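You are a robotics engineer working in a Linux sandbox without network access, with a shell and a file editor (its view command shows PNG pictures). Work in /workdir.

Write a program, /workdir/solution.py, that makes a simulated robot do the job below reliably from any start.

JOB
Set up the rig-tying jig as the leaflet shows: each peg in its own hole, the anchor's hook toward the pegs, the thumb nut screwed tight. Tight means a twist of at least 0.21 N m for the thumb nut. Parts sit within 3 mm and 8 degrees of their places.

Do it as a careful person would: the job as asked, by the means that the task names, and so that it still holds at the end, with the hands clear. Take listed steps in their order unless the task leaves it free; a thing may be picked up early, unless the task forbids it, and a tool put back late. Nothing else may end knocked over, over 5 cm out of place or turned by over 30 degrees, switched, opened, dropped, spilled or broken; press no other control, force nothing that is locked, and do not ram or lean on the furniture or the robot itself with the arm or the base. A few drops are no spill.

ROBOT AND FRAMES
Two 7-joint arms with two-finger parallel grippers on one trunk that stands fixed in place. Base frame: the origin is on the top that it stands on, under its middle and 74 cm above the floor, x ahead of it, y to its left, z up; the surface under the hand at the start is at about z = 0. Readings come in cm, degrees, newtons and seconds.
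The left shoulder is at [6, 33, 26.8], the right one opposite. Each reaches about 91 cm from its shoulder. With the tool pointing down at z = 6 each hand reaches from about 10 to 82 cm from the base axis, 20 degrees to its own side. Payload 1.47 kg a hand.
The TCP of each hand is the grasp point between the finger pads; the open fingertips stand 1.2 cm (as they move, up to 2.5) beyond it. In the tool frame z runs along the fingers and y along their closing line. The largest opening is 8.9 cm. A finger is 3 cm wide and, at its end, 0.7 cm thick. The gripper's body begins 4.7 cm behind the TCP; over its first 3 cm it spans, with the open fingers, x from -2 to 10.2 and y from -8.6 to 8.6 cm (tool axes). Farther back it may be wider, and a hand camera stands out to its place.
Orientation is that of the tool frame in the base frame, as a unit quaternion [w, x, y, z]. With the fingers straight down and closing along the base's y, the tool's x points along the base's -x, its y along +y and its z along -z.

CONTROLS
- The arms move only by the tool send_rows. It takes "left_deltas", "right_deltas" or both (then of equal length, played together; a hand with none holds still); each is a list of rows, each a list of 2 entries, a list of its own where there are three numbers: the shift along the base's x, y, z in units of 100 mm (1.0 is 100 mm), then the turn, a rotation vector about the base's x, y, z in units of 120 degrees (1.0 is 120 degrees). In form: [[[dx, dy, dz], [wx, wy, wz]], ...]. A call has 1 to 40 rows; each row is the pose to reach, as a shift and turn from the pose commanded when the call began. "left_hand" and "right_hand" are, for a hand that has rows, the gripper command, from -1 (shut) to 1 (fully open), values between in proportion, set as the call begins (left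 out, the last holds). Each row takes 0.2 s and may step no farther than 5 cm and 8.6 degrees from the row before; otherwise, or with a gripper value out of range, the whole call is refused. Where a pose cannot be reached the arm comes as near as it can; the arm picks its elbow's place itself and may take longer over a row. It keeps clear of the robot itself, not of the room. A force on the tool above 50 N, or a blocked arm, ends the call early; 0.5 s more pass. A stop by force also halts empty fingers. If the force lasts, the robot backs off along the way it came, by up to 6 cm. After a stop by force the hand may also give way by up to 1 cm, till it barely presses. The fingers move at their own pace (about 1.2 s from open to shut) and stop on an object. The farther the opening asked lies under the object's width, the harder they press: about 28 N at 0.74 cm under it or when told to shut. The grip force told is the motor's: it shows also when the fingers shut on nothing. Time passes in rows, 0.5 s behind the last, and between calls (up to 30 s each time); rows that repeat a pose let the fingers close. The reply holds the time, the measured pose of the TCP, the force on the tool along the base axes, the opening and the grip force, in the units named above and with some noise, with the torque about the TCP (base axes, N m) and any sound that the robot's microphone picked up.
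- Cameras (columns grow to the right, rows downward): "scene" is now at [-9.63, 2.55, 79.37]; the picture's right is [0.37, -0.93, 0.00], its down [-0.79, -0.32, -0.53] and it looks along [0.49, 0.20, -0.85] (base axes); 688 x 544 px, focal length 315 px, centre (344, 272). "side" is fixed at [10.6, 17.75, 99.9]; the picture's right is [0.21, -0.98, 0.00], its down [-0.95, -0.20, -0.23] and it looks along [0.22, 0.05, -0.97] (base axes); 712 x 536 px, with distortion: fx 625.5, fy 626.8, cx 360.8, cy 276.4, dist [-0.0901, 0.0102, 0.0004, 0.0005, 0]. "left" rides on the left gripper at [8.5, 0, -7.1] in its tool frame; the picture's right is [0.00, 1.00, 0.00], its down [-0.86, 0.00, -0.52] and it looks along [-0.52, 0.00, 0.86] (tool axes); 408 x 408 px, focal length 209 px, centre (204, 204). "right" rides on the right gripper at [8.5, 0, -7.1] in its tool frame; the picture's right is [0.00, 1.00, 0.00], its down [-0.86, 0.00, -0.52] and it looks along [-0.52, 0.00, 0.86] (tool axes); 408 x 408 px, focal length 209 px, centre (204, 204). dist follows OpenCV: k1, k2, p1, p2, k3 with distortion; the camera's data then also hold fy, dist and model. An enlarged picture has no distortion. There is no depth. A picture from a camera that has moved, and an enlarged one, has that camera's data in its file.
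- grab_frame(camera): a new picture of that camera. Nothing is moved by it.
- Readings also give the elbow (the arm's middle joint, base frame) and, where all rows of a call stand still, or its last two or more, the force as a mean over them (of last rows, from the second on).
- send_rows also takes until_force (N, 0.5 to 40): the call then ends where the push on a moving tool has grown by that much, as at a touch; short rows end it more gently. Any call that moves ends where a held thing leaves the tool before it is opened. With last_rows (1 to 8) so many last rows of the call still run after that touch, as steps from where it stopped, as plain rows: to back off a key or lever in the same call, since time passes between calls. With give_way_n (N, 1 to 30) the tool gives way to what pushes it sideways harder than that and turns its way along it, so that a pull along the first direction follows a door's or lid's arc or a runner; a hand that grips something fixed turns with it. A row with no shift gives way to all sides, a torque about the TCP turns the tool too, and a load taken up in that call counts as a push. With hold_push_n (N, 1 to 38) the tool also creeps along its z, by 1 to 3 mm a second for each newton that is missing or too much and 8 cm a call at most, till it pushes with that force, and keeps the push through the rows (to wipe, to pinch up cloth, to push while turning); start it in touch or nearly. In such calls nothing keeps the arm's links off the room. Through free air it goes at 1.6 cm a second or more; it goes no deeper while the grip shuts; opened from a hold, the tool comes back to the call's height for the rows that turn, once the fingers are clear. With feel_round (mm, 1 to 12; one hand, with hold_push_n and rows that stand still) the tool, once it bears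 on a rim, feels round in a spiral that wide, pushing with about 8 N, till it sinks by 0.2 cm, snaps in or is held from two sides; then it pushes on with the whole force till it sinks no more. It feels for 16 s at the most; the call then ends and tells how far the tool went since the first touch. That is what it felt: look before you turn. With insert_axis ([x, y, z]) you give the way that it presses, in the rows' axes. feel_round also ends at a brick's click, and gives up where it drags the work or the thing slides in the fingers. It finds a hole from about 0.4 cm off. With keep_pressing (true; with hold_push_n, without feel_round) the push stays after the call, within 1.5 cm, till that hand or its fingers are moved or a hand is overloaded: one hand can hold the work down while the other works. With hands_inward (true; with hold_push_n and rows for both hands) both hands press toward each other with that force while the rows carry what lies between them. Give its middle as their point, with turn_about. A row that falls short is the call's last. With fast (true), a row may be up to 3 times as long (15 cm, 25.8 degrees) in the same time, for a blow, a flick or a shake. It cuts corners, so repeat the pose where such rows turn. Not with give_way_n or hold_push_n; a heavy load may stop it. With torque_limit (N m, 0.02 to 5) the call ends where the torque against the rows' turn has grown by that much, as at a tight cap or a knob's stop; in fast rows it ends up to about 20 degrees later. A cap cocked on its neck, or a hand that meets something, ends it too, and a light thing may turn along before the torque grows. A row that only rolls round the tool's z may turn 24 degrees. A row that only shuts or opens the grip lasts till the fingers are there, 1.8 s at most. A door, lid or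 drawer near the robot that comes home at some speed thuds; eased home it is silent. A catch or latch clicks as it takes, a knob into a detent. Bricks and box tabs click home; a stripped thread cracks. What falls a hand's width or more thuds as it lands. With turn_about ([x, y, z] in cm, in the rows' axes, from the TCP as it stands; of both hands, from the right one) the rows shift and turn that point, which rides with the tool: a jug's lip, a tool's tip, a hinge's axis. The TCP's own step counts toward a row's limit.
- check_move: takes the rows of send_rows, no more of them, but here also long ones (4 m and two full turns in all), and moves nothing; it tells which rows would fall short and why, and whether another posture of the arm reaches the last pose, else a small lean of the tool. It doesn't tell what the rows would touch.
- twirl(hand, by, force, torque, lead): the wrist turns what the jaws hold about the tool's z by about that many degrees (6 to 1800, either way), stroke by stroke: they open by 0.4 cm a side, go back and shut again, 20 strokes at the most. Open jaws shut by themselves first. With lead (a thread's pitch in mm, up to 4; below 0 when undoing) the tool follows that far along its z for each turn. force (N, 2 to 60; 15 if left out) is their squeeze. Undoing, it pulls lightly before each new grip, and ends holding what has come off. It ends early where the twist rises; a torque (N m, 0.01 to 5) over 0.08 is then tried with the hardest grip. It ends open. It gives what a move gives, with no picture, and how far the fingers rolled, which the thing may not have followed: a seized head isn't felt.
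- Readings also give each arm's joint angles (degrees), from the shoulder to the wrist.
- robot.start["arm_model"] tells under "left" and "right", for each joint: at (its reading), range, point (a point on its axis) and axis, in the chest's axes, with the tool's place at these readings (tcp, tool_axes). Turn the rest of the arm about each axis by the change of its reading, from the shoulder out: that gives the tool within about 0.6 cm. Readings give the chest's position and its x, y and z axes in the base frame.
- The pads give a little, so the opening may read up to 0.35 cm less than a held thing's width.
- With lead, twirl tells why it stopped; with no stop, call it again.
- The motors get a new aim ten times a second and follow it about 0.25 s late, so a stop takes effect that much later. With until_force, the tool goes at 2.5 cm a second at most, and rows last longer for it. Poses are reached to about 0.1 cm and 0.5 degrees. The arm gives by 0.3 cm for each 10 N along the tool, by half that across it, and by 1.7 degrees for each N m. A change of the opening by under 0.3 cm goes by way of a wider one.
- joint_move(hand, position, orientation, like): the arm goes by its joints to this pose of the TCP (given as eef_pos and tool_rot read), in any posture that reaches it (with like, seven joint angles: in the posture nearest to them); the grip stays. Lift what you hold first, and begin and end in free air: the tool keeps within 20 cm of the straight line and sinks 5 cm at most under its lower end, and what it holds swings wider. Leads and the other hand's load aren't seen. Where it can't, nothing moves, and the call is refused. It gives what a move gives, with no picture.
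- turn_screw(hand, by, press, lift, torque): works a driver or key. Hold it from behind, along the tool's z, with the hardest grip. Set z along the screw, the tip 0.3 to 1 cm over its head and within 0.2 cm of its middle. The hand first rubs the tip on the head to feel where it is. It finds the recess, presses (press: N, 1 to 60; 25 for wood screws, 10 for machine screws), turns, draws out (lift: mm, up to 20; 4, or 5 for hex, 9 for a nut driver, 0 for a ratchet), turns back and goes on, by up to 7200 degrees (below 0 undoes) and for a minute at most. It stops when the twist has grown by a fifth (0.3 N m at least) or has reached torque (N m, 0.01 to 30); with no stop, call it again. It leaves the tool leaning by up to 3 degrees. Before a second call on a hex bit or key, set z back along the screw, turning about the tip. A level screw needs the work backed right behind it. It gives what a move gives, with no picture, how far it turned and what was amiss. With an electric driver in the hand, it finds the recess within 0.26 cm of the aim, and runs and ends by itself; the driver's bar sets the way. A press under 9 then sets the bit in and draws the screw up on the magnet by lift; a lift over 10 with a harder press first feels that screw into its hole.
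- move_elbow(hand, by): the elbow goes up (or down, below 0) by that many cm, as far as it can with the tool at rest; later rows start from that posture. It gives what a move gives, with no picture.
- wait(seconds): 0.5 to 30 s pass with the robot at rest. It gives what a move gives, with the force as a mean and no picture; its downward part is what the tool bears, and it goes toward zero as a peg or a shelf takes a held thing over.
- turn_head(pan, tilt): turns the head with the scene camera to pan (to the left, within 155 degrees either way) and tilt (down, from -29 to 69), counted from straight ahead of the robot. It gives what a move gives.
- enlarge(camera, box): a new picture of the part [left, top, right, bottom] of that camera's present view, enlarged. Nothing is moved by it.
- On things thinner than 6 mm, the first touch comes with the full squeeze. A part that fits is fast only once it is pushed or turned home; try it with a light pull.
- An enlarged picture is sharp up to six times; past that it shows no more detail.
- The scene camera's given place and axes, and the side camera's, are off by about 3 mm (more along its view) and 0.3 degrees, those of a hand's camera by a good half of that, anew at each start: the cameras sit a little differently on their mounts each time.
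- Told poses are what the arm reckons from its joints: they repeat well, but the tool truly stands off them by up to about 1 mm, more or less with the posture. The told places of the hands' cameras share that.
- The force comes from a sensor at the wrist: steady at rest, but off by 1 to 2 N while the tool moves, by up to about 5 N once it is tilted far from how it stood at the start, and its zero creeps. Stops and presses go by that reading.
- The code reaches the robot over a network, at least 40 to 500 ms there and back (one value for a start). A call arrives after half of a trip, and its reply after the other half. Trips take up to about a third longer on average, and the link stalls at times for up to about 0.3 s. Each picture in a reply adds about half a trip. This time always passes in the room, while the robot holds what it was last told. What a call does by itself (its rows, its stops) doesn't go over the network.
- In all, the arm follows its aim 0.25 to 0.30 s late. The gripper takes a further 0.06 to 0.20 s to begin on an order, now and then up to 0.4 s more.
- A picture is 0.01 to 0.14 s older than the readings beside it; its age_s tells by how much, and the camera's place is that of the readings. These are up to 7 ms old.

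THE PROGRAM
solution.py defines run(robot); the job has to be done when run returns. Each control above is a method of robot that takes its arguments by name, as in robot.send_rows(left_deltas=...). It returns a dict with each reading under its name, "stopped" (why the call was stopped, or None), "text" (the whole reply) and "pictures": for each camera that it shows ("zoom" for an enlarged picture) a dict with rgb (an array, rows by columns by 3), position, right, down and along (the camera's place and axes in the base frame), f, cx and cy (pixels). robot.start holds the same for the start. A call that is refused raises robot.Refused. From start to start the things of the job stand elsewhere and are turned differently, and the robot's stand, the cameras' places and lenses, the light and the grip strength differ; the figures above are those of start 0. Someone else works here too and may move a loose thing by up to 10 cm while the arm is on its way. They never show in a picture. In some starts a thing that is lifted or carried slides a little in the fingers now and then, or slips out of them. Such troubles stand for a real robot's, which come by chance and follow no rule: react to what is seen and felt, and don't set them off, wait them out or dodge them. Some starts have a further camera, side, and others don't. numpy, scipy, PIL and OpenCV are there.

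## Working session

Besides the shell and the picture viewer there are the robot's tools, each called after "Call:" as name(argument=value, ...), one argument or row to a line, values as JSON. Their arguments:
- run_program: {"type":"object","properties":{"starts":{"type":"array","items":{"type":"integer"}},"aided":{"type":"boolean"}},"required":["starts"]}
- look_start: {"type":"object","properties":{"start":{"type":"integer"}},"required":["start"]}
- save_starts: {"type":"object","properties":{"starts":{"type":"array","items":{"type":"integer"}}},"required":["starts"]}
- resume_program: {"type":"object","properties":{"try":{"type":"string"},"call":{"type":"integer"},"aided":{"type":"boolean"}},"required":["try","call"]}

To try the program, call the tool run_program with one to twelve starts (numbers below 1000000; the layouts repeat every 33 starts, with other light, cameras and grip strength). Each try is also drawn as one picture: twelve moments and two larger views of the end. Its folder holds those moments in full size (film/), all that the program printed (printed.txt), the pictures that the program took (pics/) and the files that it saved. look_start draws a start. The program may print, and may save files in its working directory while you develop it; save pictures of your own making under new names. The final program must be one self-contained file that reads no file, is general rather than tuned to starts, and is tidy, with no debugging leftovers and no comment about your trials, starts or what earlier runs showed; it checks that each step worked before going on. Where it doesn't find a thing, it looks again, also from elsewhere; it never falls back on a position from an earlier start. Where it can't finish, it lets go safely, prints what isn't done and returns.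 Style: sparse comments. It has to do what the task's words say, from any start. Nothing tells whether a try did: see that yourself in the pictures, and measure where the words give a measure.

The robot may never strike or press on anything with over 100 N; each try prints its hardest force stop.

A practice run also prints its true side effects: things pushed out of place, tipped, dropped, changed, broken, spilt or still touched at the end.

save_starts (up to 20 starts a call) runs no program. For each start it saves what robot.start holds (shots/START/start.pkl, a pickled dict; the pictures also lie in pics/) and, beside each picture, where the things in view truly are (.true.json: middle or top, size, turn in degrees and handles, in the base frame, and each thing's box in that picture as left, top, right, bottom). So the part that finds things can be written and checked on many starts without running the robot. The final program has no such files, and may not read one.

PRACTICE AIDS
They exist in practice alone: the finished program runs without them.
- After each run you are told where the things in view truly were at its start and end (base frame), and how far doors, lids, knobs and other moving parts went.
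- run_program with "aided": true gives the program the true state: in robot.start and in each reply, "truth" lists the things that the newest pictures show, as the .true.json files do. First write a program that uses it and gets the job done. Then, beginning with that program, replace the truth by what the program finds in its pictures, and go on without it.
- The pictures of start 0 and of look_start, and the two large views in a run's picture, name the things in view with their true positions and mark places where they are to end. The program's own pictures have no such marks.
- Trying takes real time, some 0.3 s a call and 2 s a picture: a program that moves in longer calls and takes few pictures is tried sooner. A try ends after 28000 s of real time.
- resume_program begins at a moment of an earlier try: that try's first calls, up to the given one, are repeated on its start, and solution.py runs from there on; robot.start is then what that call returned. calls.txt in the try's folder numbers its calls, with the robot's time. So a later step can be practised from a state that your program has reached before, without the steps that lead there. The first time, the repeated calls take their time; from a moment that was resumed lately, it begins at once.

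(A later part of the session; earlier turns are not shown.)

```bash
cd /workdir && cat src/e_see.py
```

```text
# ---------------------------------------------------------------- pictures

FAINT = 0.025
# Each paint's hue, the spread of that hue and its least saturation.
PAINTS = {"red": (0, 14, 0.45), "yellow": (51, 11, 0.55), "blue": (222, 22, 0.4), "brass": (47, 16, 0.56),
          "green": (152, 25, 0.35), "mat": (145, 45, 0.17)}
PLATE_WHITE = np.array([1.01, 1.0, 0.955])
# How a camera sits on its mount, the gains that take out its colour cast, and where it sees the jig.
UNCALIBRATED = SimpleNamespace(mount=np.eye(4), gains=np.ones(3), jig=None)


def ramp(values, low, high):
    return np.clip((values - low) / (high - low), 0, 1)


def blur(image, sigma):
    return cv2.GaussianBlur(image, (0, 0), sigma)


def sample(image, pixels):
    pixels = pixels.astype(np.float32)
    return cv2.remap(image, pixels[..., 0], pixels[..., 1], cv2.INTER_LINEAR, borderMode=cv2.BORDER_REPLICATE)


def paint_map(rgb, paint):
    """How much each pixel looks like this paint, from 0 to 1."""
    hue, rich, bright = cv2.split(cv2.cvtColor(rgb.astype(np.float32) / 255, cv2.COLOR_RGB2HSV))
    if paint == "black":
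        return ramp(bright, 0.42, 0.3) * ramp(rich * bright, 0.1, 0.06)
    if paint in ("steel", "white"):
        return ramp(bright, 0.22, 0.32) * ramp(rich, 0.26, 0.17)
    middle, spread, least = PAINTS[paint]
    if paint == "brass":
        least = least - 0.4 * ramp(rgb[..., :2].min(-1) / 255, 0.88, 0.98)  # it pales in glare
    shade = ramp(np.abs(wrap(hue - middle)), spread + 6, spread - 2)
    return shade * ramp(rich, least - 0.05, least + 0.08) * ramp(bright, 0.08, 0.16)


class View:
    """A picture with its camera's pose (x to the right, y down, z ahead)."""

    def __init__(self, rgb, pose, focal, centre, calibration):
        self.rgb, self.pose, self.focal, self.centre = rgb, pose, focal, np.array(centre, float)
        self.calibration, self.valid = calibration, np.ones(rgb.shape[:2], np.uint8)
        self.size = np.array(rgb.shape[1::-1])

    @classmethod
    def of(cls, picture, calibration=UNCALIBRATED):
        pose = frame(picture["position"], picture["along"], picture["right"]) @ calibration.mount
        return cls(picture["rgb"], pose, picture["f"], (picture["cx"] - 0.5, picture["cy"] - 0.5), calibration)

    def remounted(self, mount):
        view = copy.copy(self)
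        view.pose = self.pose @ mount
        return view

    @property
    def eye(self):
        return self.pose[:3, 3]

    @property
    def lens(self):
        return np.array([[self.focal, 0, self.centre[0]], [0, self.focal, self.centre[1]], [0, 0, 1]])

    @cached_property
    def slopes(self):
        """The colours' slopes along the rows and the columns, as shares of the brightness around."""
        image = blur(self.rgb.astype(np.float32), 0.7)
        light = blur(image.max(-1), 5)[..., None] + 25
        return [cv2.Sobel(image, -1, *order) / (8 * light) for order in ((1, 0), (0, 1))]

    def pixels(self, points):
        local = (points - self.eye) @ self.pose[:3, :3]
        return self.centre + self.focal * local[..., :2] / np.maximum(local[..., 2:], 0.01)

    def scale(self, points):
        """Pixels to a cm at these points."""
        return self.focal / np.maximum((points - self.eye) @ self.pose[:3, 2], 0.01)

    def shows(self, pixels):
        at = np.clip(np.round(pixels), 0, self.size - 1).astype(int)
        return (np.abs(at - pixels) < 1).all(-1) & (self.valid[at[..., 1], at[..., 0]] > 0)

    def rays(self, pixels):
        flat = (pixels - self.centre) / self.focal
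        return flat @ self.pose[:3, :2].T + self.pose[:3, 2]

    def on_level(self, pixels, z):
        rays = self.rays(pixels)
        return self.eye + rays * ((z - self.eye[2]) / np.minimum(rays[..., 2], -1e-3))[..., None]

    def around(self, point, reach, scale):
        """The view straight at a point, at so many pixels to a cm."""
        half = int(reach * scale)
        pose = frame(self.eye, point - self.eye, self.pose[:3, 0])
        focal = scale * np.linalg.norm(point - self.eye)
        near = View(np.zeros((2 * half + 1,) * 2), pose, focal, (half, half), self.calibration)
        warp = near.lens @ pose[:3, :3].T @ self.pose[:3, :3] @ inverse(self.lens)
        shrink = self.scale(point) / scale
        low, high = np.clip(self.pixels(point) + np.c_[[-1, 1]] * (2 * half * shrink + 9), 0, self.size).astype(int)
        if (high - low).min() < 2:
            raise Trouble("that place is out of the picture")
        part = np.s_[low[1]:high[1], low[0]:high[0]]
        warp = warp @ [[1, 0, low[0]], [0, 1, low[1]], [0, 0, 1]]
        rgb = blur(self.rgb[part], 0.4 * shrink) if shrink > 1.3 else self.rgb[part]
        near.rgb = cv2.warpPerspective(rgb, warp, tuple(near.size), borderMode=cv2.BORDER_REPLICATE)
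        near.valid = cv2.warpPerspective(self.valid[part], warp, tuple(near.size), flags=cv2.INTER_NEAREST)
        return near

    def standing_out(self, paint, scale):
        """Where a paint shows more than it does in the surroundings; steel can't be told from the white plate."""
        shown = paint_map(np.minimum(self.rgb * np.float32(self.calibration.gains), 255), paint) * self.valid
        small = cv2.resize(shown, None, fx=2 / scale, fy=2 / scale, interpolation=cv2.INTER_AREA)
        around = cv2.resize(blur(small, 6), tuple(self.size)) * (paint != "green")
        return np.where(self.plate(), 0.45 * shown, shown - around) if paint == "steel" else shown - around

    def plate(self):
        """Which pixels lie on the jig's plate."""
        mask = np.zeros(self.size[::-1], np.uint8)
        if self.calibration.jig is not None:
            rim = carry(self.calibration.jig, JIG.edge)
            rim = rim[(rim - self.eye) @ self.pose[:3, 2] > 1]
            if len(rim):
                cv2.fillConvexPoly(mask, cv2.convexHull(self.pixels(rim).astype(np.int32)), 1)
        return mask > 0

    def edges_near(self, pixels, normals, reach):
        """For each pixel, how far along its normal the likeliest edge lies, and how clear that is."""
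        steps = np.arange(-np.ceil(reach) - 0.5, np.ceil(reach) + 1, 0.5)
        along_x, along_y = (sample(slope, pixels[:, None] + steps[:, None] * normals[:, None]) for slope in self.slopes)
        nx, ny = normals.T[..., None, None]
        across = np.linalg.norm(along_x * nx + along_y * ny, axis=-1)
        strength = np.maximum(across - np.linalg.norm(along_x * ny - along_y * nx, axis=-1), 0)[:, 1:-1]
        before, at, after = across[:, :-2], across[:, 1:-1], across[:, 2:]
        clear = (at >= before) * (at > after) * strength ** 2 / (strength ** 2 + FAINT ** 2 / 3)
        offsets = steps[1:-1] + 0.25 * np.clip((after - before) / np.maximum(2 * at - before - after, 1e-9), -1, 1)
        merit = clear * (1 + np.minimum(3 * strength, 0.6)) * np.exp(-(offsets / reach) ** 2)
        best = np.arange(len(pixels)), merit.argmax(1)
        return offsets[best], clear[best]


# ---------------------------------------------------------------- fitting shapes to pictures

def solve(residuals, size):
    """One Gauss-Newton step."""
    now = residuals(np.zeros(size))
    slopes = np.column_stack([(residuals(1e-5 * step) - now) / 1e-5 for step in np.eye(size)])
    return -np.linalg.lstsq(slopes, now, rcond=None)[0]


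def match(view, shape, pose, reach, cover=()):
    """Pairs a shape's visible edge points with the picture's edges within reach (cm)."""
    points, pixels, normals, length = shape.outline(pose, view, cover)
    shown = length > 0.02
    if shown.sum() < 8:
        raise Trouble("too little is in view")
    points, pixels, normals, length = points[shown], pixels[shown], normals[shown], length[shown]
    scale = view.scale(carry(pose, points))
    reach = max(reach * np.median(scale), 1.2)
    offsets, clear = view.edges_near(pixels, normals, reach)
    trust = clear / (1 + (2 * offsets / reach) ** 2) ** 2
    weight = np.sqrt(trust * length / max(length.sum() / 14, 1)) / (0.025 * scale + 0.3)
    on_edge = clear * np.exp(-(offsets / (0.05 * scale + 0.6)) ** 2)
    return SimpleNamespace(points=points, normals=normals, found=pixels + offsets[:, None] * normals, weight=weight,
                           share=on_edge @ length / length.sum(), length=length.sum())


def misses(view, pose, pairs):
    return np.sum((view.pixels(carry(pose, pairs.points)) - pairs.found) * pairs.normals, -1) * pairs.weight


def fit(view, shape, pose, belief, cover=(), reaches=(0.3, 0.22, 0.15, 0.1, 0.08)):
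    """Draws a shape onto the picture's edges; belief(pose) gives further residuals."""
    for reach in reaches:
        pairs, about = match(view, shape, pose, reach, cover), pose[:3, 3]

        def residuals(step):
            trial = nudge(pose, step, about)
            return np.append(misses(view, trial, pairs), belief(trial))

        pose = nudge(pose, solve(residuals, 6), about)
    return pose


def staying(pose, point, axes, spread):
    """The belief that a pose is near this one: spread holds cm along the axes, then degrees about them."""
    def belief(trial):
        return np.append((carry(trial, point) - carry(pose, point)) @ axes, turn_between(pose, trial) @ axes) / spread
    return belief


def slide_over(view, kind, poses, point, reach, cover=()):
    """Slides the part over the picture in each of the poses; gives each one's best score and its middle's pixel."""
    scale = 8
    slack = int(reach * scale)
    spread = np.linalg.norm(np.cross(carry(poses, kind.middle) - point, unit(point - view.eye)), axis=-1).max()
    near = view.around(point, kind.radius * 1.15 + spread + reach + 0.3, scale)
    gx, gy = near.slopes
    power = np.sum(gx * gx + gy * gy, -1) + FAINT ** 2
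    maps = [np.sum(gx * gx - gy * gy, -1) / power * near.valid, np.sum(2 * gx * gy, -1) / power * near.valid]
    _, pixels, normals, length = kind.outline(poses, near, cover)
    terms = [(pixels, length * (normals[..., 0] ** 2 - normals[..., 1] ** 2)), (pixels, length * 2 * normals.prod(-1))]
    for paint in kind.faces:
        maps.append(near.standing_out(paint, scale) - 0.4)
        terms.append(kind.patches(paint, poses, near, cover))
    side, width = 2 * slack + 1, near.size[0] - 2 * slack
    scores = -0.3 * length.sum(-1, keepdims=True)
    for image, (pixels, weights) in zip(maps, terms):
        which, spot = np.nonzero(weights)
        at = np.clip(np.round(pixels[which, spot]).astype(int) - slack, 0, width - 1)
        cells, cell = np.unique(at @ [1, width], return_inverse=True)
        stencils = csr_matrix((weights[which, spot].astype(np.float32), (which, cell)), (len(poses), len(cells)))
        windows = sliding_window_view(image.astype(np.float32), (side, side))[np.divmod(cells, width)]
        scores = scores + stencils @ windows.reshape(len(cells), side ** 2)
    steps = np.column_stack(np.divmod(scores.argmax(1), side)[::-1]) - slack
    return scores.max(1), view.pixels(near.eye + near.rays(near.pixels(carry(poses, kind.middle)) + steps))


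def judge(near, kind, pose, cover=()):
    """How well a part in this pose explains the picture: a score, and the shares of its edges and paint that show."""
    pairs = match(near, kind, pose, 0.1, cover)
    scale = near.scale(carry(pose, kind.middle))
    shown = total = 0.0
    for paint in kind.faces:
        pixels, area = kind.patches(paint, pose, near, cover)
        shown, total = shown + sample(near.standing_out(paint, scale), pixels[None])[0] @ area, total + area.sum()
    return SimpleNamespace(kind=kind, pose=pose, score=(pairs.share - 0.3) * pairs.length + shown - 0.4 * total,
                           edges=pairs.share, paint=shown / max(total, 0.1), close=False, seat=None)


def close_up(view, kind, point):
    return view.around(point, kind.radius + 2.5, min(view.scale(point), 30))


def likeness(kind, a, b):
    """The angle between poses, leaving out the turns that the part doesn't show."""
    if kind.round:
        angle = angle_between(a[..., :3, 2], b[:3, 2])
        return np.minimum(angle, 180 - angle) if kind.reversible else angle
    traces = [np.sum(a[..., :3, :3] * (b @ twin)[:3, :3], (-1, -2)) for twin in kind.twins]
    return np.degrees(np.arccos(np.clip((np.max(traces, 0) - 1) / 2, -1, 1)))


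def best_few(kind, poses, scores, count, spacing):
    chosen, scores = [], scores.copy()
    while len(chosen) < count and scores.max() > -np.inf:
        chosen.append(scores.argmax())
        scores[likeness(kind, poses, poses[chosen[-1]]) < spacing] = -np.inf
    return chosen


def rested(view, kind, turns, pixels, level):
    """The part in these attitudes, lying on a level with its middle seen at these pixels."""
    poses = turns.copy()
    poses[:, :3, 3] = -poses[:, :3, :3] @ kind.middle
    poses[:, :3, 3] += view.on_level(pixels, level - kind.lowest(poses))
    return poses


def lying(kind, pose, level, freedom):
    """The belief that a part lies on a level, tilted from this pose by no more than about freedom."""
    still = staying(pose, kind.middle, np.eye(3), [2, 2, 9, freedom, freedom, 30])
    return lambda trial: np.append(still(trial), (kind.lowest(trial) - level) / 0.03)


def identify(view, bench, kind, pixel, reach, cover, believed=()):
    """The likeliest way for a part of this kind to lie near a pixel; the believed poses are among those tried."""
    ground = view.on_level(pixel, kind.height / 2 + bench.height(view.on_level(pixel, 2.0)))
    ring = ground + np.vstack([turn(Z, np.arange(0, 360, 30))[:, :3, 0] * r for r in (0, 1.5, kind.radius + 0.7)])
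    levels = np.unique(bench.height(ring))
    yaws = turn(Z, np.arange(0, 360, 10))
    turns = np.vstack([yaws[:1 if kind.round and abs(rest[2, 2]) > 0.9 else None] @ rest for rest in kind.rests])
    level = bench.height(ground)
    scores, pixels = slide_over(view, kind, rested(view, kind, turns, pixel, level), ground, reach, cover)
    few = best_few(kind, turns, scores, 4, 25) + [likeness(kind, turns, pose).argmin() for pose in believed]
    trials = [(turns[i], pixels[i], z, 0.4) for i in few for z in levels]
    leans = np.array([turn(axis, angle) for axis in yaws[::3, :3, 0] for angle in (12, 25)])
    leaning = np.vstack([leans @ turns[i] for i in few[:3]])
    poses = rested(view, kind, leaning, np.repeat(pixels[few[:3]], len(leans), 0), levels[0])
    scores, pixels = slide_over(view, kind, poses, carry(poses[0], kind.middle), 0.6, cover)
    trials += [(leaning[i], pixels[i], z, 8.0) for i in best_few(kind, leaning, scores, 2, 25) for z in levels[:2]]
    near, supports, found = close_up(view, kind, carry(poses[0], kind.middle)), bench.supports(), []
    for attitude, pixel, level, freedom in trials:
        pose = rested(view, kind, attitude[None], pixel, level)[0]
        if bench.height(carry(pose, kind.middle)) > level + 0.1 and freedom < 1:
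            continue
        try:
            pose = fit(near, kind, pose, lying(kind, pose, level, freedom), cover)
            if freedom > 1 and kind.lean(pose) < 7:
                continue
            found.append(judge(near, kind, pose, cover))
        except Trouble:
            continue
        rim, middle = carry(pose, kind.edge), carry(pose, kind.middle)
        buried = -min(distance(solid, rim).min() for solid in supports)
        afloat = level - bench.height(middle + np.vstack([np.eye(3), -np.eye(3)]) * 0.25).max()
        doubt = max(buried - 0.2, 0) + (afloat > 0.1) * 0.3 + (freedom > 1) * (0.08 if len(levels) > 1 else 0.25)
        found[-1].score -= doubt * abs(found[-1].score)
    if not found:
        raise Trouble("too little is in view")
    return max(found, key=lambda sighting: sighting.score)


def plausible(sighting):
    paint, score = (0.1, 2.5) if sighting.seat else (0.2 if sighting.score > 9 else 0.35, 3)
    return sighting.edges > 0.5 and sighting.paint > paint and sighting.score > score


def in_hand(view, kind, tool, grip, cover, lifted):
    """How a part sits in the fingers: at its former height until it is lifted, then perhaps slid down or swung."""
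    pose, middle = tool @ grip, carry(tool @ grip, kind.middle)
    near, pads, closing = close_up(view, kind, middle), carry(tool, 1.8 * Z), tool[:3, 1]
    depth = unit(middle - view.eye) if lifted else Z
    axes = frame(0 * Z, depth, np.cross(closing, depth))[:3, :3]
    sinking = -axes[2, 0]

    def fitted(believed, spread, step=0.0):
        belief = staying(believed, carry(inverse(believed), pads), axes, spread)
        seen = judge(near, kind, fit(near, kind, shift(*axes[:, 0] * step) @ believed, belief, cover), cover)
        seen.merit = seen.edges - 0.015 * np.linalg.norm(belief(seen.pose)) ** 2 - apart(believed, pose)[1] / 500
        # One picture hardly shows depth: a shift across the view is put down to sliding downward.
        shown = (carry(seen.pose @ inverse(believed), pads) - pads) @ axes[:, 0]
        seen.pose = shift(*-depth * depth[2] * shown * sinking / (sinking ** 2 + 0.05)) @ seen.pose
        return seen

    if lifted:
        found = [fitted(pose, [0.5, 0.05, 0.05, 0.4, 0.5, 0.4], sinking * step) for step in (0, 0.4, 0.8, 1.2, -0.4)]
    else:
        found = [fitted(pose, [0.3, 0.2, 0.02, 1.5, 0.7, 1.5], step) for step in (0, 0.3, -0.3)]
    seen = max(found, key=lambda sighting: sighting.merit)
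    if seen.edges > 0.55:
        return seen
    slides = np.outer(np.arange(0, 2.9 if lifted else 0.1, 0.35), closing * closing[2] - Z)
    poses = np.vstack([shift(*slide) @ turn(closing, np.arange(-60, 61, 6), pads) @ pose for slide in slides])
    scores, _ = slide_over(view, kind, poses, middle, 0.3, cover)
    found = [fitted(poses[i], [0.3, 0.15, 0.1, 3, 6, 3]) for i in best_few(kind, poses, scores, 16, 5)]
    slipped = max(found, key=lambda sighting: sighting.merit)
    return slipped if slipped.merit > seen.merit + 0.07 and slipped.score > max(seen.score, 3) else seen


def glimpse_jig(view):
    """The jig's rough pose: a white plate on a green board, in the picture laid flat."""
    cell, low = 0.5, np.array([-10.0, -75])
    grid = np.stack(np.meshgrid(np.arange(180), np.arange(300)), -1) * cell + low
    pixels = view.pixels(np.dstack([grid, np.full(grid.shape[:2], PLATE_TOP)]))
    rgb = sample(view.rgb, pixels) * view.shows(pixels)[..., None]
    white, green = paint_map(rgb, "white"), paint_map(rgb, "mat")
    patch = np.stack(np.meshgrid(*[np.arange(-84, 85) * cell] * 2, [0.0]), -1)[:, :, 0]
    best = (-np.inf, None)
    for yaw in range(0, 360, 3):
        local = patch @ turn(Z, yaw)[:3, :3]
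        plate, board, rack = (distance(solid, local + Z * solid.pose[2, 3]) < 0 for solid in (PLATE, BOARD, RACK))
        mat = board & ~plate & ~rack
        score = (cv2.filter2D(white - green, -1, plate / plate.sum(), borderType=cv2.BORDER_CONSTANT)
                 + cv2.filter2D(green, -1, mat / mat.sum(), borderType=cv2.BORDER_CONSTANT))
        if score.max() > best[0]:
            best = score.max(), shift(*grid.reshape(-1, 2)[score.argmax()]) @ turn(Z, yaw)
    if best[0] < 1.2:
        raise Trouble("the jig was not found")
    return best[1]


def fit_jig(view, jig, reach, yaws=(0,), cover=(), spread=(3, 3, 0.5, 0.4, 0.4, 5)):
    """The jig's pose as this view has it, and the share of its edges that were found."""
    poses = jig @ turn(Z, np.array(yaws, float))
    scores, pixels = slide_over(view, JIG, poses, carry(jig, JIG.middle), reach, cover)
    best = scores.argmax()
    pose = shift(*(view.on_level(pixels[best], JIG.middle[2]) - carry(jig, JIG.middle))) @ poses[best]
    pose = fit(view, JIG, pose, staying(jig, JIG.middle, np.eye(3), spread), cover)
    return pose, match(view, JIG, pose, 0.1, cover).share


def calibrate(views, covers, jig, camera_spread, jig_spread):
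    """A camera's calibration from views of the jig."""
    mount = np.eye(4)
    seen = [fit_jig(view, jig, 1.5, np.arange(-2, 2.1, 0.5), cover) for view, cover in zip(views, covers)]
    if min(share for _, share in seen) < 0.4:
        raise Trouble("the jig does not show clearly")
    pairs = [match(view, JIG, pose, 0.12, cover) for view, cover, (pose, _) in zip(views, covers, seen)]
    beliefs = staying(mount, 0 * Z, np.eye(3), camera_spread), staying(jig, JIG.middle, np.eye(3), jig_spread)
    for _ in range(3):
        def residuals(step):
            trial_mount, trial_jig = nudge(mount, step[:6], 0 * Z), nudge(jig, step[6:], jig[:3, 3])
            off = [misses(view.remounted(trial_mount), trial_jig, pair) for view, pair in zip(views, pairs)]
            return np.concatenate(off + [beliefs[0](trial_mount), beliefs[1](trial_jig)])

        step = solve(residuals, 12)
        mount, jig = nudge(mount, step[:6], 0 * Z), nudge(jig, step[6:], jig[:3, 3])
        pairs = [match(view.remounted(mount), JIG, jig, 0.12, cover) for view, cover in zip(views, covers)]
    spots = carry(jig, [(x, y, PLATE_TOP) for x in range(-16, 17) for y in (-5, -4, 4, 5)])
    white = np.vstack([sample(view.rgb, pixels[None])[0, view.shows(pixels)]
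                       for view in views for pixels in [view.pixels(spots)]]) + 1.0
    gains = PLATE_WHITE / np.median(white / white[:, 1:2], 0)
    return SimpleNamespace(mount=mount, gains=gains / gains.min(), jig=frame(jig[:3, 3] * [1, 1, 0], Z, jig[:3, 0]))


def quads(grey):
    """The four-sided outlines in a picture, their corners in clockwise order."""
    slope = np.hypot(*np.gradient(np.log(grey + 10)))
    masks = [cv2.morphologyEx(np.uint8(grey < limit), cv2.MORPH_OPEN, np.ones((7, 7))) for limit in range(60, 250, 6)]
    for mask in masks + [np.uint8(slope > limit) for limit in (0.05, 0.035, 0.025, 0.015)]:
        for contour in map(cv2.convexHull, cv2.findContours(mask, cv2.RETR_LIST, cv2.CHAIN_APPROX_SIMPLE)[0]):
            quad = cv2.approxPolyDP(contour, 0.02 * cv2.arcLength(contour, True), True)[:, 0].astype(np.float32)
            if len(quad) == 4 and cv2.contourArea(quad) > 2500:
                yield quad if cv2.contourArea(quad, oriented=True) > 0 else quad[::-1]


def read_drawing(rgb, quad):
    """The holes and colours of the pegs, if these corners frame the drawing of the jig from above."""
    warp = cv2.getPerspectiveTransform(np.float32([[-1, 1], [1, 1], [1, -1], [-1, -1]] * PLATE.half[:2]), quad)
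    spots = np.array([xy for xy in itertools.product(np.arange(-1.3, 1.31, 0.1), repeat=2) if np.hypot(*xy) < 1.3])
    places = HOLES + [(SPINDLE_X, 1.9)]
    colours = sample(rgb, cv2.perspectiveTransform(np.array(places)[:, None] + spots, warp)) + 1.0
    tints = np.float32(colours / np.median(colours[:-1].reshape(-1, 3), 0))
    hue, rich, bright = cv2.split(cv2.cvtColor(tints, cv2.COLOR_RGB2HSV))
    coloured = rich * bright > 0.12
    pegs = []
    for hole, hues, painted, dark in zip(HOLES, hue, coloured, bright < 0.8):
        shares = {colour: np.mean(painted & (np.abs(wrap(hues - PAINTS[colour][0])) < 24)) for colour in PEGS}
        if max(shares.values()) > 0.1:
            pegs.append((hole, max(shares, key=shares.get)))
        elif painted.mean() > 0.04 or not 0.03 < dark.mean() < 0.4:
            return None
    spool = np.mean(coloured[-1] & (np.abs(wrap(hue[-1] - PAINTS["green"][0])) < 30))
    return tuple(pegs) if spool > 0.05 else None


def read_plan(view):
    """Which colour of peg the leaflet shows in which hole; empty if its drawing isn't in view."""
    rgb = blur(view.rgb.astype(np.float32), 0.9)
    readings = [read_drawing(rgb, np.roll(quad, first, 0)) for quad in quads(rgb.mean(-1)) for first in range(4)]
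    votes = Counter(filter(None, readings))
    return dict(max(votes, key=votes.get, default=()))


def seeds(view, bench, paint, scale=6):
    """Pixels where a paint stands out, the clearest first."""
    shrink = min(scale / np.median(view.scale(view.on_level(view.size * [[0.5, 0.5]], 2.0))), 1)
    cue = view.standing_out(paint, scale / shrink) * (~view.plate() if paint == "steel" else 1)
    cue = blur(cv2.resize(cue, None, fx=shrink, fy=shrink, interpolation=cv2.INTER_AREA), 0.45 * scale)
    least = {"brass": 0.07, "black": 0.45}.get(paint, 0.3)
    peaks = (cue == cv2.dilate(cue, np.ones((2 * scale + 1,) * 2))) & (cue > least)
    pixels = (np.argwhere(peaks)[np.argsort(-cue[peaks]), ::-1] + 0.5) / shrink - 0.5
    return pixels[bench.within(view.on_level(pixels, 2.0))]


def rings(view, bench, cover):
    """Pixels on the plate where the disc's outline shows best."""
    points = carry(bench.jig, [(x, y, PLATE_TOP) for x in range(-15, 16, 6) for y in (-3, 3)])
    found = [slide_over(view, DISC, shift(*point)[None], point, 3.5, cover)
             for point in points[view.shows(view.pixels(points))]]
    return [pixels[0] for scores, pixels in found if scores[0] > 2]
```

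```bash
cd /workdir && cat src/d_rig.py src/f_plan.py
```

```text
# ---------------------------------------------------------------- moving

PARKED = np.array([70.0, -15, -160, 105, 0, 60, 0])
EASY = np.array([40.0, 0, 0, 100, 0, 75, 0])
TRAVEL_HEIGHT, ROOMY = 9.2, 3.8
NO_LOAD = np.zeros((0, 4))


class Rig:
    """The robot with its newest readings; one hand works while the other is parked."""

    def __init__(self, robot, bench):
        self.robot, self.bench, self.now = robot, bench, robot.start
        self.arms = {hand: Arm(robot.start, hand) for hand in HANDS}
        self.parked = {hand: np.vstack(arm.body(PARKED)) for hand, arm in self.arms.items()}
        self.posts = [rod(5.8, -5, 14)] + [moved([POST], shift(*arm.shoulder[:2]))[0] for arm in self.arms.values()]
        self.load = {hand: NO_LOAD for hand in HANDS}
        self.refused = {hand: [] for hand in HANDS}
        self.chance = np.random.default_rng(0)

    def call(self, name, **arguments):
        try:
            reply = getattr(self.robot, name)(**arguments)
        except self.robot.Refused as refusal:
            raise Impasse(f"{name} was refused ({refusal})") from None
        if "left_eef_pos" in reply:
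            self.now = reply
        if "left the tool" in (reply.get("stopped") or ""):
            raise Trouble("a part slipped out of the fingers")
        return reply

    def pose(self, hand):
        pose = shift(*self.now[f"{hand}_eef_pos"])
        pose[:3, :3] = Rotation.from_quat(np.roll(self.now[f"{hand}_tool_rot"], -1)).as_matrix()
        return pose

    def joints(self, hand):
        return np.array(self.now[f"{hand}_joint angles"], float)

    def opening(self, hand):
        return self.now[f"{hand}_grip_width"]

    def squeezing(self, hand):
        return self.now[f"{hand}_finger_force"] > 1.5

    def rows(self, hand, pose, step):
        here = self.pose(hand)
        way, spin = pose[:3, 3] - here[:3, 3], turn_between(here, pose)
        count = int(min(max(np.linalg.norm(way) / step, np.linalg.norm(spin) / 5) + 1, 38))
        return np.linspace(0, [way / 10, spin / 120], count + 1)[1:].tolist()

    def can_slide(self, hand, pose, *further):
        rows = self.rows(hand, pose, 2.0) + [self.rows(hand, later, 2.0)[-1] for later in further]
        return "short" not in self.call("check_move", **{f"{hand}_deltas": rows})["text"]

    def slide(self, hand, pose, step=2.0, **options):
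        """Moves the tool in a straight line; tells whether it got there."""
        rows = self.rows(hand, pose, step)
        reply = self.call("send_rows", **{f"{hand}_deltas": rows + rows[-1:]}, **options)
        return not reply["stopped"] and np.linalg.norm(self.pose(hand)[:3, 3] - pose[:3, 3]) < 0.3

    def settle(self, hand, pose, times):
        for _ in range(times):
            if (apart(self.pose(hand), pose) > [0.05, 0.5]).any():
                self.slide(hand, pose, step=0.2)

    def stay(self, hand, rows=2, **options):
        return self.call("send_rows", **{f"{hand}_deltas": [[[0, 0, 0], [0, 0, 0]]] * rows}, **options)

    def set_opening(self, hand, width):
        self.stay(hand, 1, **{f"{hand}_hand": float(np.clip(2 * width / FULL_OPENING - 1, -1, 1))})

    def hover(self, hand, pose, load=None):
        """The pose above this one from which the hand may travel."""
        group = carry_balls(pose, np.vstack([HAND_BALLS, self.load[hand] if load is None else load]))
        return shift(z=max(TRAVEL_HEIGHT - (group[:, 2] - group[:, 3]).min(), 0)) @ pose

    def rise(self, hand):
        for ahead in (0.0, 1.0, 3.0):
            here = self.pose(hand)
            above = self.hover(hand, here)
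            if above[2, 3] < here[2, 3] + 0.5 or self.slide(hand, shift(x=ahead) @ above):
                return
        raise Trouble(f"the {hand} hand could not be lifted")

    def robot_gap(self, hand, body, other):
        moving = np.concatenate(body[2:], -2)
        return np.min([self.arms[hand].own_gap(body), ball_gap(moving, other), ball_gap(moving, MAST) + 2.5], 0)

    def postures(self, hand, pose, near, least=0.3):
        """The usable joint angles for a pose, and their costs."""
        arm = self.arms[hand]
        found = arm.postures(pose)
        for refused in self.refused[hand]:
            found = found[np.abs(found - refused).max(1) > 20]
        if len(found) == 0:
            return found, np.zeros(0)
        body = arm.body(found)
        gap = self.robot_gap(hand, body, self.parked[other_hand(hand)])
        clear = solid_gap(np.concatenate(body[2:7], -2), self.bench.room())
        cost = (np.abs(found - near) @ [3, 3, 3, 3, 2, 2, 1.5] + np.abs(found - EASY) @ [0, 0, 4, 0, 2, 0, 0]) / 1000
        cost += np.maximum(25 - arm.slack(found), 0) ** 2 / 150 + np.maximum(25 - found[:, 3], 0) / 10
        cost += 0.6 * np.maximum(5 - gap, 0) + 2.5 * np.maximum(2.5 - gap, 0) + 0.5 * np.maximum(3 - clear, 0)
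        usable = (gap > least) & (clear > -1)
        return found[usable], cost[usable]

    def roomy_posture(self, hand, pose, near):
        found, cost = self.postures(hand, pose, near, least=ROOMY)
        return SimpleNamespace(joints=found[cost.argmin()], cost=cost.min()) if len(found) else None

    def gaps(self, hand, joints):
        """Gaps to the robot, to the things on the table and to what stands behind them, at each of these postures."""
        arm, other = self.arms[hand], other_hand(hand)
        body = arm.body(joints)
        moving = np.concatenate(body[2:] + [carry_balls(arm.pose(joints), self.load[hand])], -2)
        low, *behind = self.bench.room()
        return np.stack([self.robot_gap(hand, body, np.vstack(self.arms[other].body(self.joints(other)))),
                         solid_gap(moving, [low]), solid_gap(moving, behind, 6.0)], -1)

    def route(self, hand, goal, direct):
        """Postures that lead to the goal by straight moves of the joints."""
        start, arm = self.joints(hand), self.arms[hand]
        needed = np.minimum(self.gaps(hand, np.array([start, goal])).min(0) - 0.4, [3.0, 0.8, 4.0])

        def free(a, b):
            return (self.gaps(hand, np.linspace(a, b, int(np.abs(a - b).max() / 6) + 3)) >= needed).all()

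        if direct and free(start, goal):
            return [goal]
        for spread in (8, 15, 25, 40, 60):
            stops = start + self.chance.uniform(0.1, 0.9, (150, 1)) * (goal - start)
            stops += self.chance.normal(0, spread, (150, 7))
            stops = stops[(arm.slack(stops) > 8) & (self.gaps(hand, stops) > [3.5, 2.5, 5.0]).all(1)]
            stops = stops[np.argsort(np.linalg.norm(stops - start, axis=1) + np.linalg.norm(stops - goal, axis=1))][:25]
            firsts, lasts = [], []
            for stop in stops:
                first, last = free(start, stop), free(stop, goal)
                if first and last:
                    return [stop, goal]
                firsts, lasts = firsts + [stop] * int(first), lasts + [stop] * int(last)
            for first, last in itertools.product(firsts[:5], lasts[:5]):
                if free(first, last):
                    return [first, last, goal]
        raise Impasse(f"no way was found for the {hand} arm")

    def swing(self, hand, joints, pose=None, halvings=5):
        """One straight move of the joints; in halves where the tool's path bends much or the whole is refused."""
        start = self.joints(hand)
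        path = self.arms[hand].pose(np.linspace(start, joints, 9))
        points, end = path[:, :3, 3], path[-1] if pose is None else pose
        bend = np.linalg.norm(points - np.linspace(points[0], points[-1], 9), axis=1).max()
        if not halvings or (bend < 14 and points[:, 2].min() > points[[0, -1], 2].min() - 3.5):
            try:
                reply = self.call("joint_move", hand=hand, position=end[:3, 3].tolist(), like=joints.tolist(),
                                  orientation=np.roll(Rotation.from_matrix(end[:3, :3]).as_quat(), 1).tolist())
            except Impasse:
                if not halvings or np.abs(joints - start).max() < 10 or self.gaps(hand, joints)[0] < ROOMY:
                    raise
            else:
                if np.linalg.norm(self.pose(hand)[:3, 3] - end[:3, 3]) > 2:
                    raise Trouble(f"the {hand} arm was held up ({reply['stopped']})")
                if pose is None and np.abs(self.joints(hand) - joints).max() > 20:
                    raise Impasse(f"the {hand} arm took another posture")
                return
        self.swing(hand, (start + joints) / 2, None, halvings - 1)
        self.swing(hand, joints, pose, halvings - 1)

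    def travel(self, hand, joints, pose=None):
        """Tells whether the arm got there; a posture to which no way is found is avoided from then on."""
        self.rise(hand)
        if self.opening(hand) > 3.7 and not self.squeezing(hand):
            self.set_opening(hand, 3.0)
        for attempt in range(4):
            try:
                *stops, goal = self.route(hand, joints, direct=attempt == 0)
                for stop in stops:
                    self.swing(hand, stop)
                self.swing(hand, goal, pose)
                return True
            except Impasse:
                if self.gaps(hand, self.joints(hand))[0] < 3.5 and self.pose(hand)[0, 3] < 35:
                    self.slide(hand, shift(3, 0, 1) @ self.pose(hand))
        self.refused[hand].append(joints)
        return False

    def body(self):
        return np.vstack([MAST] + [group for hand, arm in self.arms.items() for group in arm.body(self.joints(hand))])

    def is_parked(self, hand):
        return np.abs(self.joints(hand) - PARKED).max() < 20

    def park(self, hand):
        if not (self.is_parked(hand) or self.travel(hand, PARKED) or self.travel(hand, PARKED)):
            raise Trouble(f"the {hand} arm could not be parked")

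    def park_both(self):
        for hand in sorted(HANDS, key=lambda hand: self.pose(hand)[2, 3], reverse=True):
            self.park(hand)

    def go(self, hand, pose, joints):
        self.park(other_hand(hand))
        return self.travel(hand, joints, pose)


def other_hand(hand):
    return HANDS[1 - HANDS.index(hand)]


# ---------------------------------------------------------------- planning grips

STEEPEST = 66.0
SHUT = SimpleNamespace(width=0.0, opening=0.0)


def tilt_of(poses):
    return angle_between(poses[..., :3, 2], -Z)


def load_of(kind, grip):
    return np.append(carry(grip, kind.middle), kind.radius)[None]


def lowest_of(tools, width):
    """Height of the lowest point of the hand."""
    group = hand_points(width)
    return (tools[:, 2, :3] @ group[:, :3].T - group[:, 3]).min(1) + tools[:, 2, 3]


@cache
def grips(kind):
    """Ways to hold a part: its pose in the tool frame, the width held, the opening to come with and a cost."""
    found = []
    depths = [depth for depth in (1.5, 1.2, 0.8, 0.5, 0.35, 0.15) if depth <= kind.depth and (depth > 0.3 or kind.flat)]
    for (point, axis, width, cost), sense in itertools.product(kind.pinches, (1, -1)):
        if sense < 0 and len(kind.twins) > 1 and not axis[2]:
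            continue
        facing = -X if axis[2] else -Z
        for pitch in range(0, 360, 360 if kind.round and axis[2] else 180 if kind.flat else 15):
            pinch = turn(Y, pitch) @ inverse(frame(point, facing, np.cross(sense * axis, facing)))
            for aside, depth, play in itertools.product((0, 0.35, -0.35, 0.7, -0.7, 1, -1), depths, (1.6, 0.7)):
                inset = min(depth, 1.6 - abs(aside))
                weak = 1.5 * (1 - inset / kind.depth) + 0.5 * (1 / inset - 1 / kind.depth) + 0.4 * abs(aside)
                found.append(SimpleNamespace(
                    pose=shift(aside, 0, finger_tip(width) - depth) @ pinch, aside=aside, flush=depth < 0.3,
                    width=width, opening=width + play, cost=cost + weak + 2.5 * (play < 1)))
    return found


class Planner:
    """Chooses the hand, the grip and the way a part is set down."""

    def __init__(self, rig, bench):
        self.rig, self.bench = rig, bench
        self.shunned = []

    def hand_costs(self, part, tools, grip, placing, slack=0.0):
        """Cost of having the hand at these poses round the part; infinite where it would touch something."""
        tilt = tilt_of(tools)
        usable = (tilt < STEEPEST + 30 * slack) & (np.abs(tools[:, 2, 1]) < 0.5)
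        cost = np.where(usable, tilt / 25 + 4 * np.abs(tools[:, 2, 1]), np.inf)
        if usable.any():
            shut, raised = hand_points(grip.width), shift(z=part.kind.flat * (0.7 if placing else 0.15))
            group = carry_balls(raised @ tools[usable], np.vstack([shut[:31], shut[38:69], hand_points(grip.opening)]))
            under = solid_gap(group, self.bench.supports(0.12), 0.5)
            beside = solid_gap(group, self.bench.things(part) + self.rig.posts, 1.5)
            tight = 1.5 * (1.5 - beside) ** 2 + 2 * np.maximum(0.25 - under, 0)
            cost[usable] += np.where((under > 0.06 - slack) & (beside > 0.22 - slack), tight, np.inf)
        return cost

    def is_clear(self, part, tool, grip, placing, slack=0.0):
        return self.hand_costs(part, tool[None], grip, placing, slack + 0.07)[0] < np.inf

    def reach(self, hand, tool, load, near):
        """The posture above a tool pose from which the hand can go straight down to it."""
        if any(used == hand and (apart(pose, tool) < [2, 20]).all() for used, pose in self.shunned):
            return None
        above = self.rig.hover(hand, tool, load)
        low, low_cost = self.rig.postures(hand, tool, near)
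        high, high_cost = self.rig.postures(hand, above, near) if len(low) else (low, low_cost)
        step = np.abs(high[:, None] - low).max(-1)
        cost = ((high_cost[:, None] + low_cost) / 2 + np.where(step < 40, step / 100, np.inf)).min(1, initial=np.inf)
        if cost.min(initial=np.inf) == np.inf:
            return None
        return SimpleNamespace(tool=tool, above=above, joints=high[cost.argmin()], cost=cost.min())

    def placing(self, hand, part, grip, goal, near, spare=0.0):
        """The best of a goal's poses for a part that is held so."""
        tools = goal.poses @ inverse(grip.pose)
        cost, best = np.full(len(tools), np.inf), None
        free = lowest_of(tools, grip.width) > goal.floor + spare
        cost[free] = self.hand_costs(part, tools[free], grip, placing=True) + goal.costs[free]
        cost[free] += 6 * hidden(carry(tools[free], 2 * Z), carry(tools[free], LENS), self.bench.things(part))
        for tried, i in enumerate(np.argsort(cost)[:60]):
            if cost[i] >= (best.cost if best else np.inf) or (best and tried > 20):
                break
            way = self.reach(hand, tools[i], load_of(part.kind, grip.pose), near)
            if way and (not best or way.cost + cost[i] < best.cost):
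                best = SimpleNamespace(**{**vars(way), "cost": way.cost + cost[i], "target": goal.poses[i]})
        return best

    def picking(self, part, goal, slack=0.0):
        """The best way to take a part so that it can be brought to the goal; cheap options are worked out first."""
        kind, rig, queue, options = part.kind, self.rig, [], []
        poses = (frame(part.pose[:3, 3], part.pose[:3, 2], [0.01, 0, 1]) if kind.round else part.pose) @ kind.twins
        order = np.argsort(goal.costs)
        samples = order[np.unique(goal.poses[order, 2].round(2), axis=0, return_index=True)[1]]
        for grip in grips(kind):
            tools, ends = poses @ inverse(grip.pose), goal.poses[samples] @ inverse(grip.pose)
            tools = tools[(np.abs(tools[:, 2, 1]) < 0.5) & (tilt_of(tools) < STEEPEST)]
            free = (tilt_of(ends) < goal.steepest) & (np.abs(ends[:, 2, 1]) < 0.5)
            free &= lowest_of(ends, grip.width) > goal.floor + goal.spare
            if free.any() and len(tools) and not (grip.aside and goal.steepest < 10):
                least = (tilt_of(ends) / 25 + goal.costs[samples])[free].min()
                heapq.heappush(queue, (grip.cost + least + tilt_of(tools).min() / 25, len(options), "", 0))
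                options.append((grip, tools, least, {}))
        best, failures = None, Counter()
        while queue and (not best or queue[0][0] < best.cost):
            price, number, hand, twin = heapq.heappop(queue)
            grip, tools, least, places = options[number]
            if not hand:
                prices = self.hand_costs(part, tools, grip, False, slack) + grip.cost + least
                for hand, twin in itertools.product(HANDS, np.flatnonzero(prices < np.inf)):
                    heapq.heappush(queue, (prices[twin] + rig.is_parked(hand), number, hand, twin))
                continue
            attitude = hand, *np.round(5 * tools[twin][:3, 1:3].ravel())
            if failures[attitude] >= 6 or places.get(hand, True) is None:
                continue
            near = EASY if rig.is_parked(hand) else rig.joints(hand)
            way = self.reach(hand, tools[twin], load_of(kind, grip.pose), near)
            if not way or (best and price + way.cost > best.cost):
                failures[attitude] += 3 if way else 1
                continue
            if hand not in places:
                places[hand] = self.placing(hand, part, grip, goal, way.joints, goal.spare)
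            if places[hand]:
                failures[attitude] += 3
                cost = price - least + way.cost + places[hand].cost
                if not best or cost < best.cost:
                    best = SimpleNamespace(**{**vars(way), "cost": cost}, hand=hand, grip=grip, goal=goal, slack=slack)
        return best

    def taking(self, part, seat):
        """A grip that serves the seat; else one that serves to set the part down, if need be with little room."""
        return (seat and self.picking(part, self.seating(seat)) or self.picking(part, self.stopover(part))
                or self.picking(part, self.stopover(part), slack=0.1))

    def free_spots(self, part):
        """Open places on the mat that both hands reach."""
        grid = np.array(list(itertools.product(np.arange(-30.0, 31, 1.5), np.arange(-7.0, 18, 1.5), [MAT_TOP + 0.9])))
        spots = carry(self.bench.jig, grid)
        solids = self.bench.supports()[2:] + self.bench.things(part)
        room = np.min([distance(solid, spots) for solid in solids], 0)
        spans = np.array([np.linalg.norm(spots - arm.shoulder, axis=1) for arm in self.rig.arms.values()])
        merit = np.minimum(room, 7) - 0.3 * np.maximum(spans.max(0) - 66, 0) - 0.5 * np.maximum(38 - spans.min(0), 0)
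        merit -= 0.01 * spans.max(0)
        chosen = []
        while len(chosen) < 3 and (room > part.kind.radius + 0.5).any():
            chosen.append(spots[np.where(room > part.kind.radius + 0.5, merit, -np.inf).argmax()])
            room[np.linalg.norm(spots - chosen[-1], axis=1) < 8] = 0
        return chosen

    def stopover(self, part):
        """The poses in which a part may be set down to be taken anew; those nearer to upright cost less."""
        kind, targets, costs = part.kind, [], []
        is_peg, spots = kind in PEGS.values(), self.free_spots(part)
        if not spots:
            raise Trouble("there is no free place on the mat")
        for rest in [rest for rest in kind.rests if rest is not ON_HOOK]:
            turns = turn(Z, np.arange(0, 360, 20)) @ rest
            if rest is UPRIGHT or rest is OVER:
                cost = np.full(len(turns), 30.0 if rest is OVER else 4.0 * (is_peg and part.pose[2, 2] < 0.8))
            else:
                turns = np.vstack([turns, turns @ turn(Z, 180)]) if len(kind.twins) > 1 else turns
                cost = 2 * np.maximum(turns[:, :3, 2] @ self.bench.jig[:3, 1], 0)
                cost += 0 if is_peg else 10 if rest is ON_BACK else 13
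            for spot, above in itertools.product(spots, (0, 0.25, 0.5)):
                poses = turns.copy()
                poses[:, :3, 3] = spot - poses[:, :3, :3] @ kind.middle
                poses[:, 2, 3] += MAT_TOP + above - kind.lowest(poses)
                targets.append(poses)
                costs.append(cost + 7 * above ** 2)
        return SimpleNamespace(poses=np.vstack(targets), costs=np.concatenate(costs), steepest=STEEPEST, seat=None,
                               floor=MAT_TOP + 0.06 - 0.6 * kind.flat, spare=0.0)

    def seating(self, seat):
        """Washers and the nut are put in with the hand straight down; so is a square tenon that would not go in."""
        kind = seat.kind
        steepest = 5 if kind is NUT or kind.flat else 20 if seat.misses and not kind.round else STEEPEST
        return SimpleNamespace(poses=self.bench.jig @ seat.pose @ kind.twins, costs=np.zeros(len(kind.twins)),
                               steepest=steepest, seat=seat, floor=PLATE_TOP + 0.06 - 0.6 * kind.flat,
                               spare=0.0 if kind.flat else min(0.3 + 0.25 * seat.misses, 0.8))

    def ways_out(self, part):
        """Shifts that would bring a part more into the open, the best first."""
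        bench, ways = self.bench, []
        rim, middle = carry(part.pose, part.kind.edge), where(part)
        walls = [solid for solid in bench.supports() if solid.pose[2, 3] + solid.half[2] > rim[:, 2].min() + 0.3]
        walls += bench.things(part)
        for angle, length in itertools.product(range(0, 360, 15), (2, 4, 6, 9, 14, 20, 27)):
            ahead = (bench.jig @ turn(Z, angle))[:3, 0]
            path = rim + np.linspace(0, length * ahead, length + 3)[:, None]
            gaps = np.min([distance(solid, path) for solid in walls], 0)
            from_robot = np.min([distance(post, path).mean(1) for post in self.rig.posts], 0)
            room = np.minimum(gaps, 3).mean(1) + np.minimum(from_robot / 2, 4)
            level = np.ptp(bench.height(middle + np.linspace(0, (length + 1) * ahead, length + 3))) == 0
            if level and gaps.min() > min(gaps[0].min(), 0.2) - 0.3 and room[-1] > room[0] + 0.15:
                ways.append((0.2 * length - room[-1], *length * ahead))
        return [np.array(way[1:]) for way in sorted(ways)[:40]]

    def pushing(self, part):
        """A way to push a part into the open with the shut fingertips."""
        rim, rig = carry(part.pose, part.kind.edge), self.rig
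        low, high = rim[:, 2].min(), rim[:, 2].max()
        yaws = turn(Z, np.arange(0, 360, 45))
        leans = [np.eye(4)] + [turn(axis, tilt) for axis in yaws[:, :3, 0] for tilt in (22, 45)]
        attitudes = np.vstack([lean @ yaws @ DOWN for lean in leans])
        heights = (0.08,) if part.kind.flat else (0.25, 0.7)
        for way, above, offset in itertools.product(self.ways_out(part), heights, (0, 0.5, -0.5)):
            ahead, aside = unit(way), np.cross(Z, unit(way))
            tools = turn(Z, heading(way)) @ attitudes
            tools[:, 2, 3] = low + above - lowest_of(tools, 0.0)
            group = carry_balls(tools, hand_points(0.0))
            front = np.where(group[..., 2] - group[..., 3] < high + 0.2, group[..., :3] @ ahead + group[..., 3], -99)
            tools[:, :3, 3] += np.outer((rim @ ahead).min() - 0.4 - front.max(1), ahead)
            tools[:, :3, 3] += np.outer((where(part) - carry(tools, finger_tip(0.0) * Z)) @ aside + offset, aside)
            cost = 2 * np.abs(tools[:, :3, 0] @ ahead)
            steps = np.linspace(0, way, int(np.linalg.norm(way) / 2) + 3)
            for step in steps:
                free = cost < np.inf
                cost[free] += self.hand_costs(part, shift(*step) @ tools[free], SHUT, placing=False) / len(steps)
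            plans = []
            for i, hand in itertools.product(np.argsort(cost)[:min(12, np.sum(cost < np.inf))], HANDS):
                plan = self.reach(hand, tools[i], NO_LOAD, EASY)
                if plan and len(rig.postures(hand, shift(*way) @ tools[i], plan.joints)[0]):
                    plans.append(SimpleNamespace(**{**vars(plan), "cost": plan.cost + cost[i]}, hand=hand, way=way))
            if plans:
                return min(plans, key=lambda plan: plan.cost)
        return None
```

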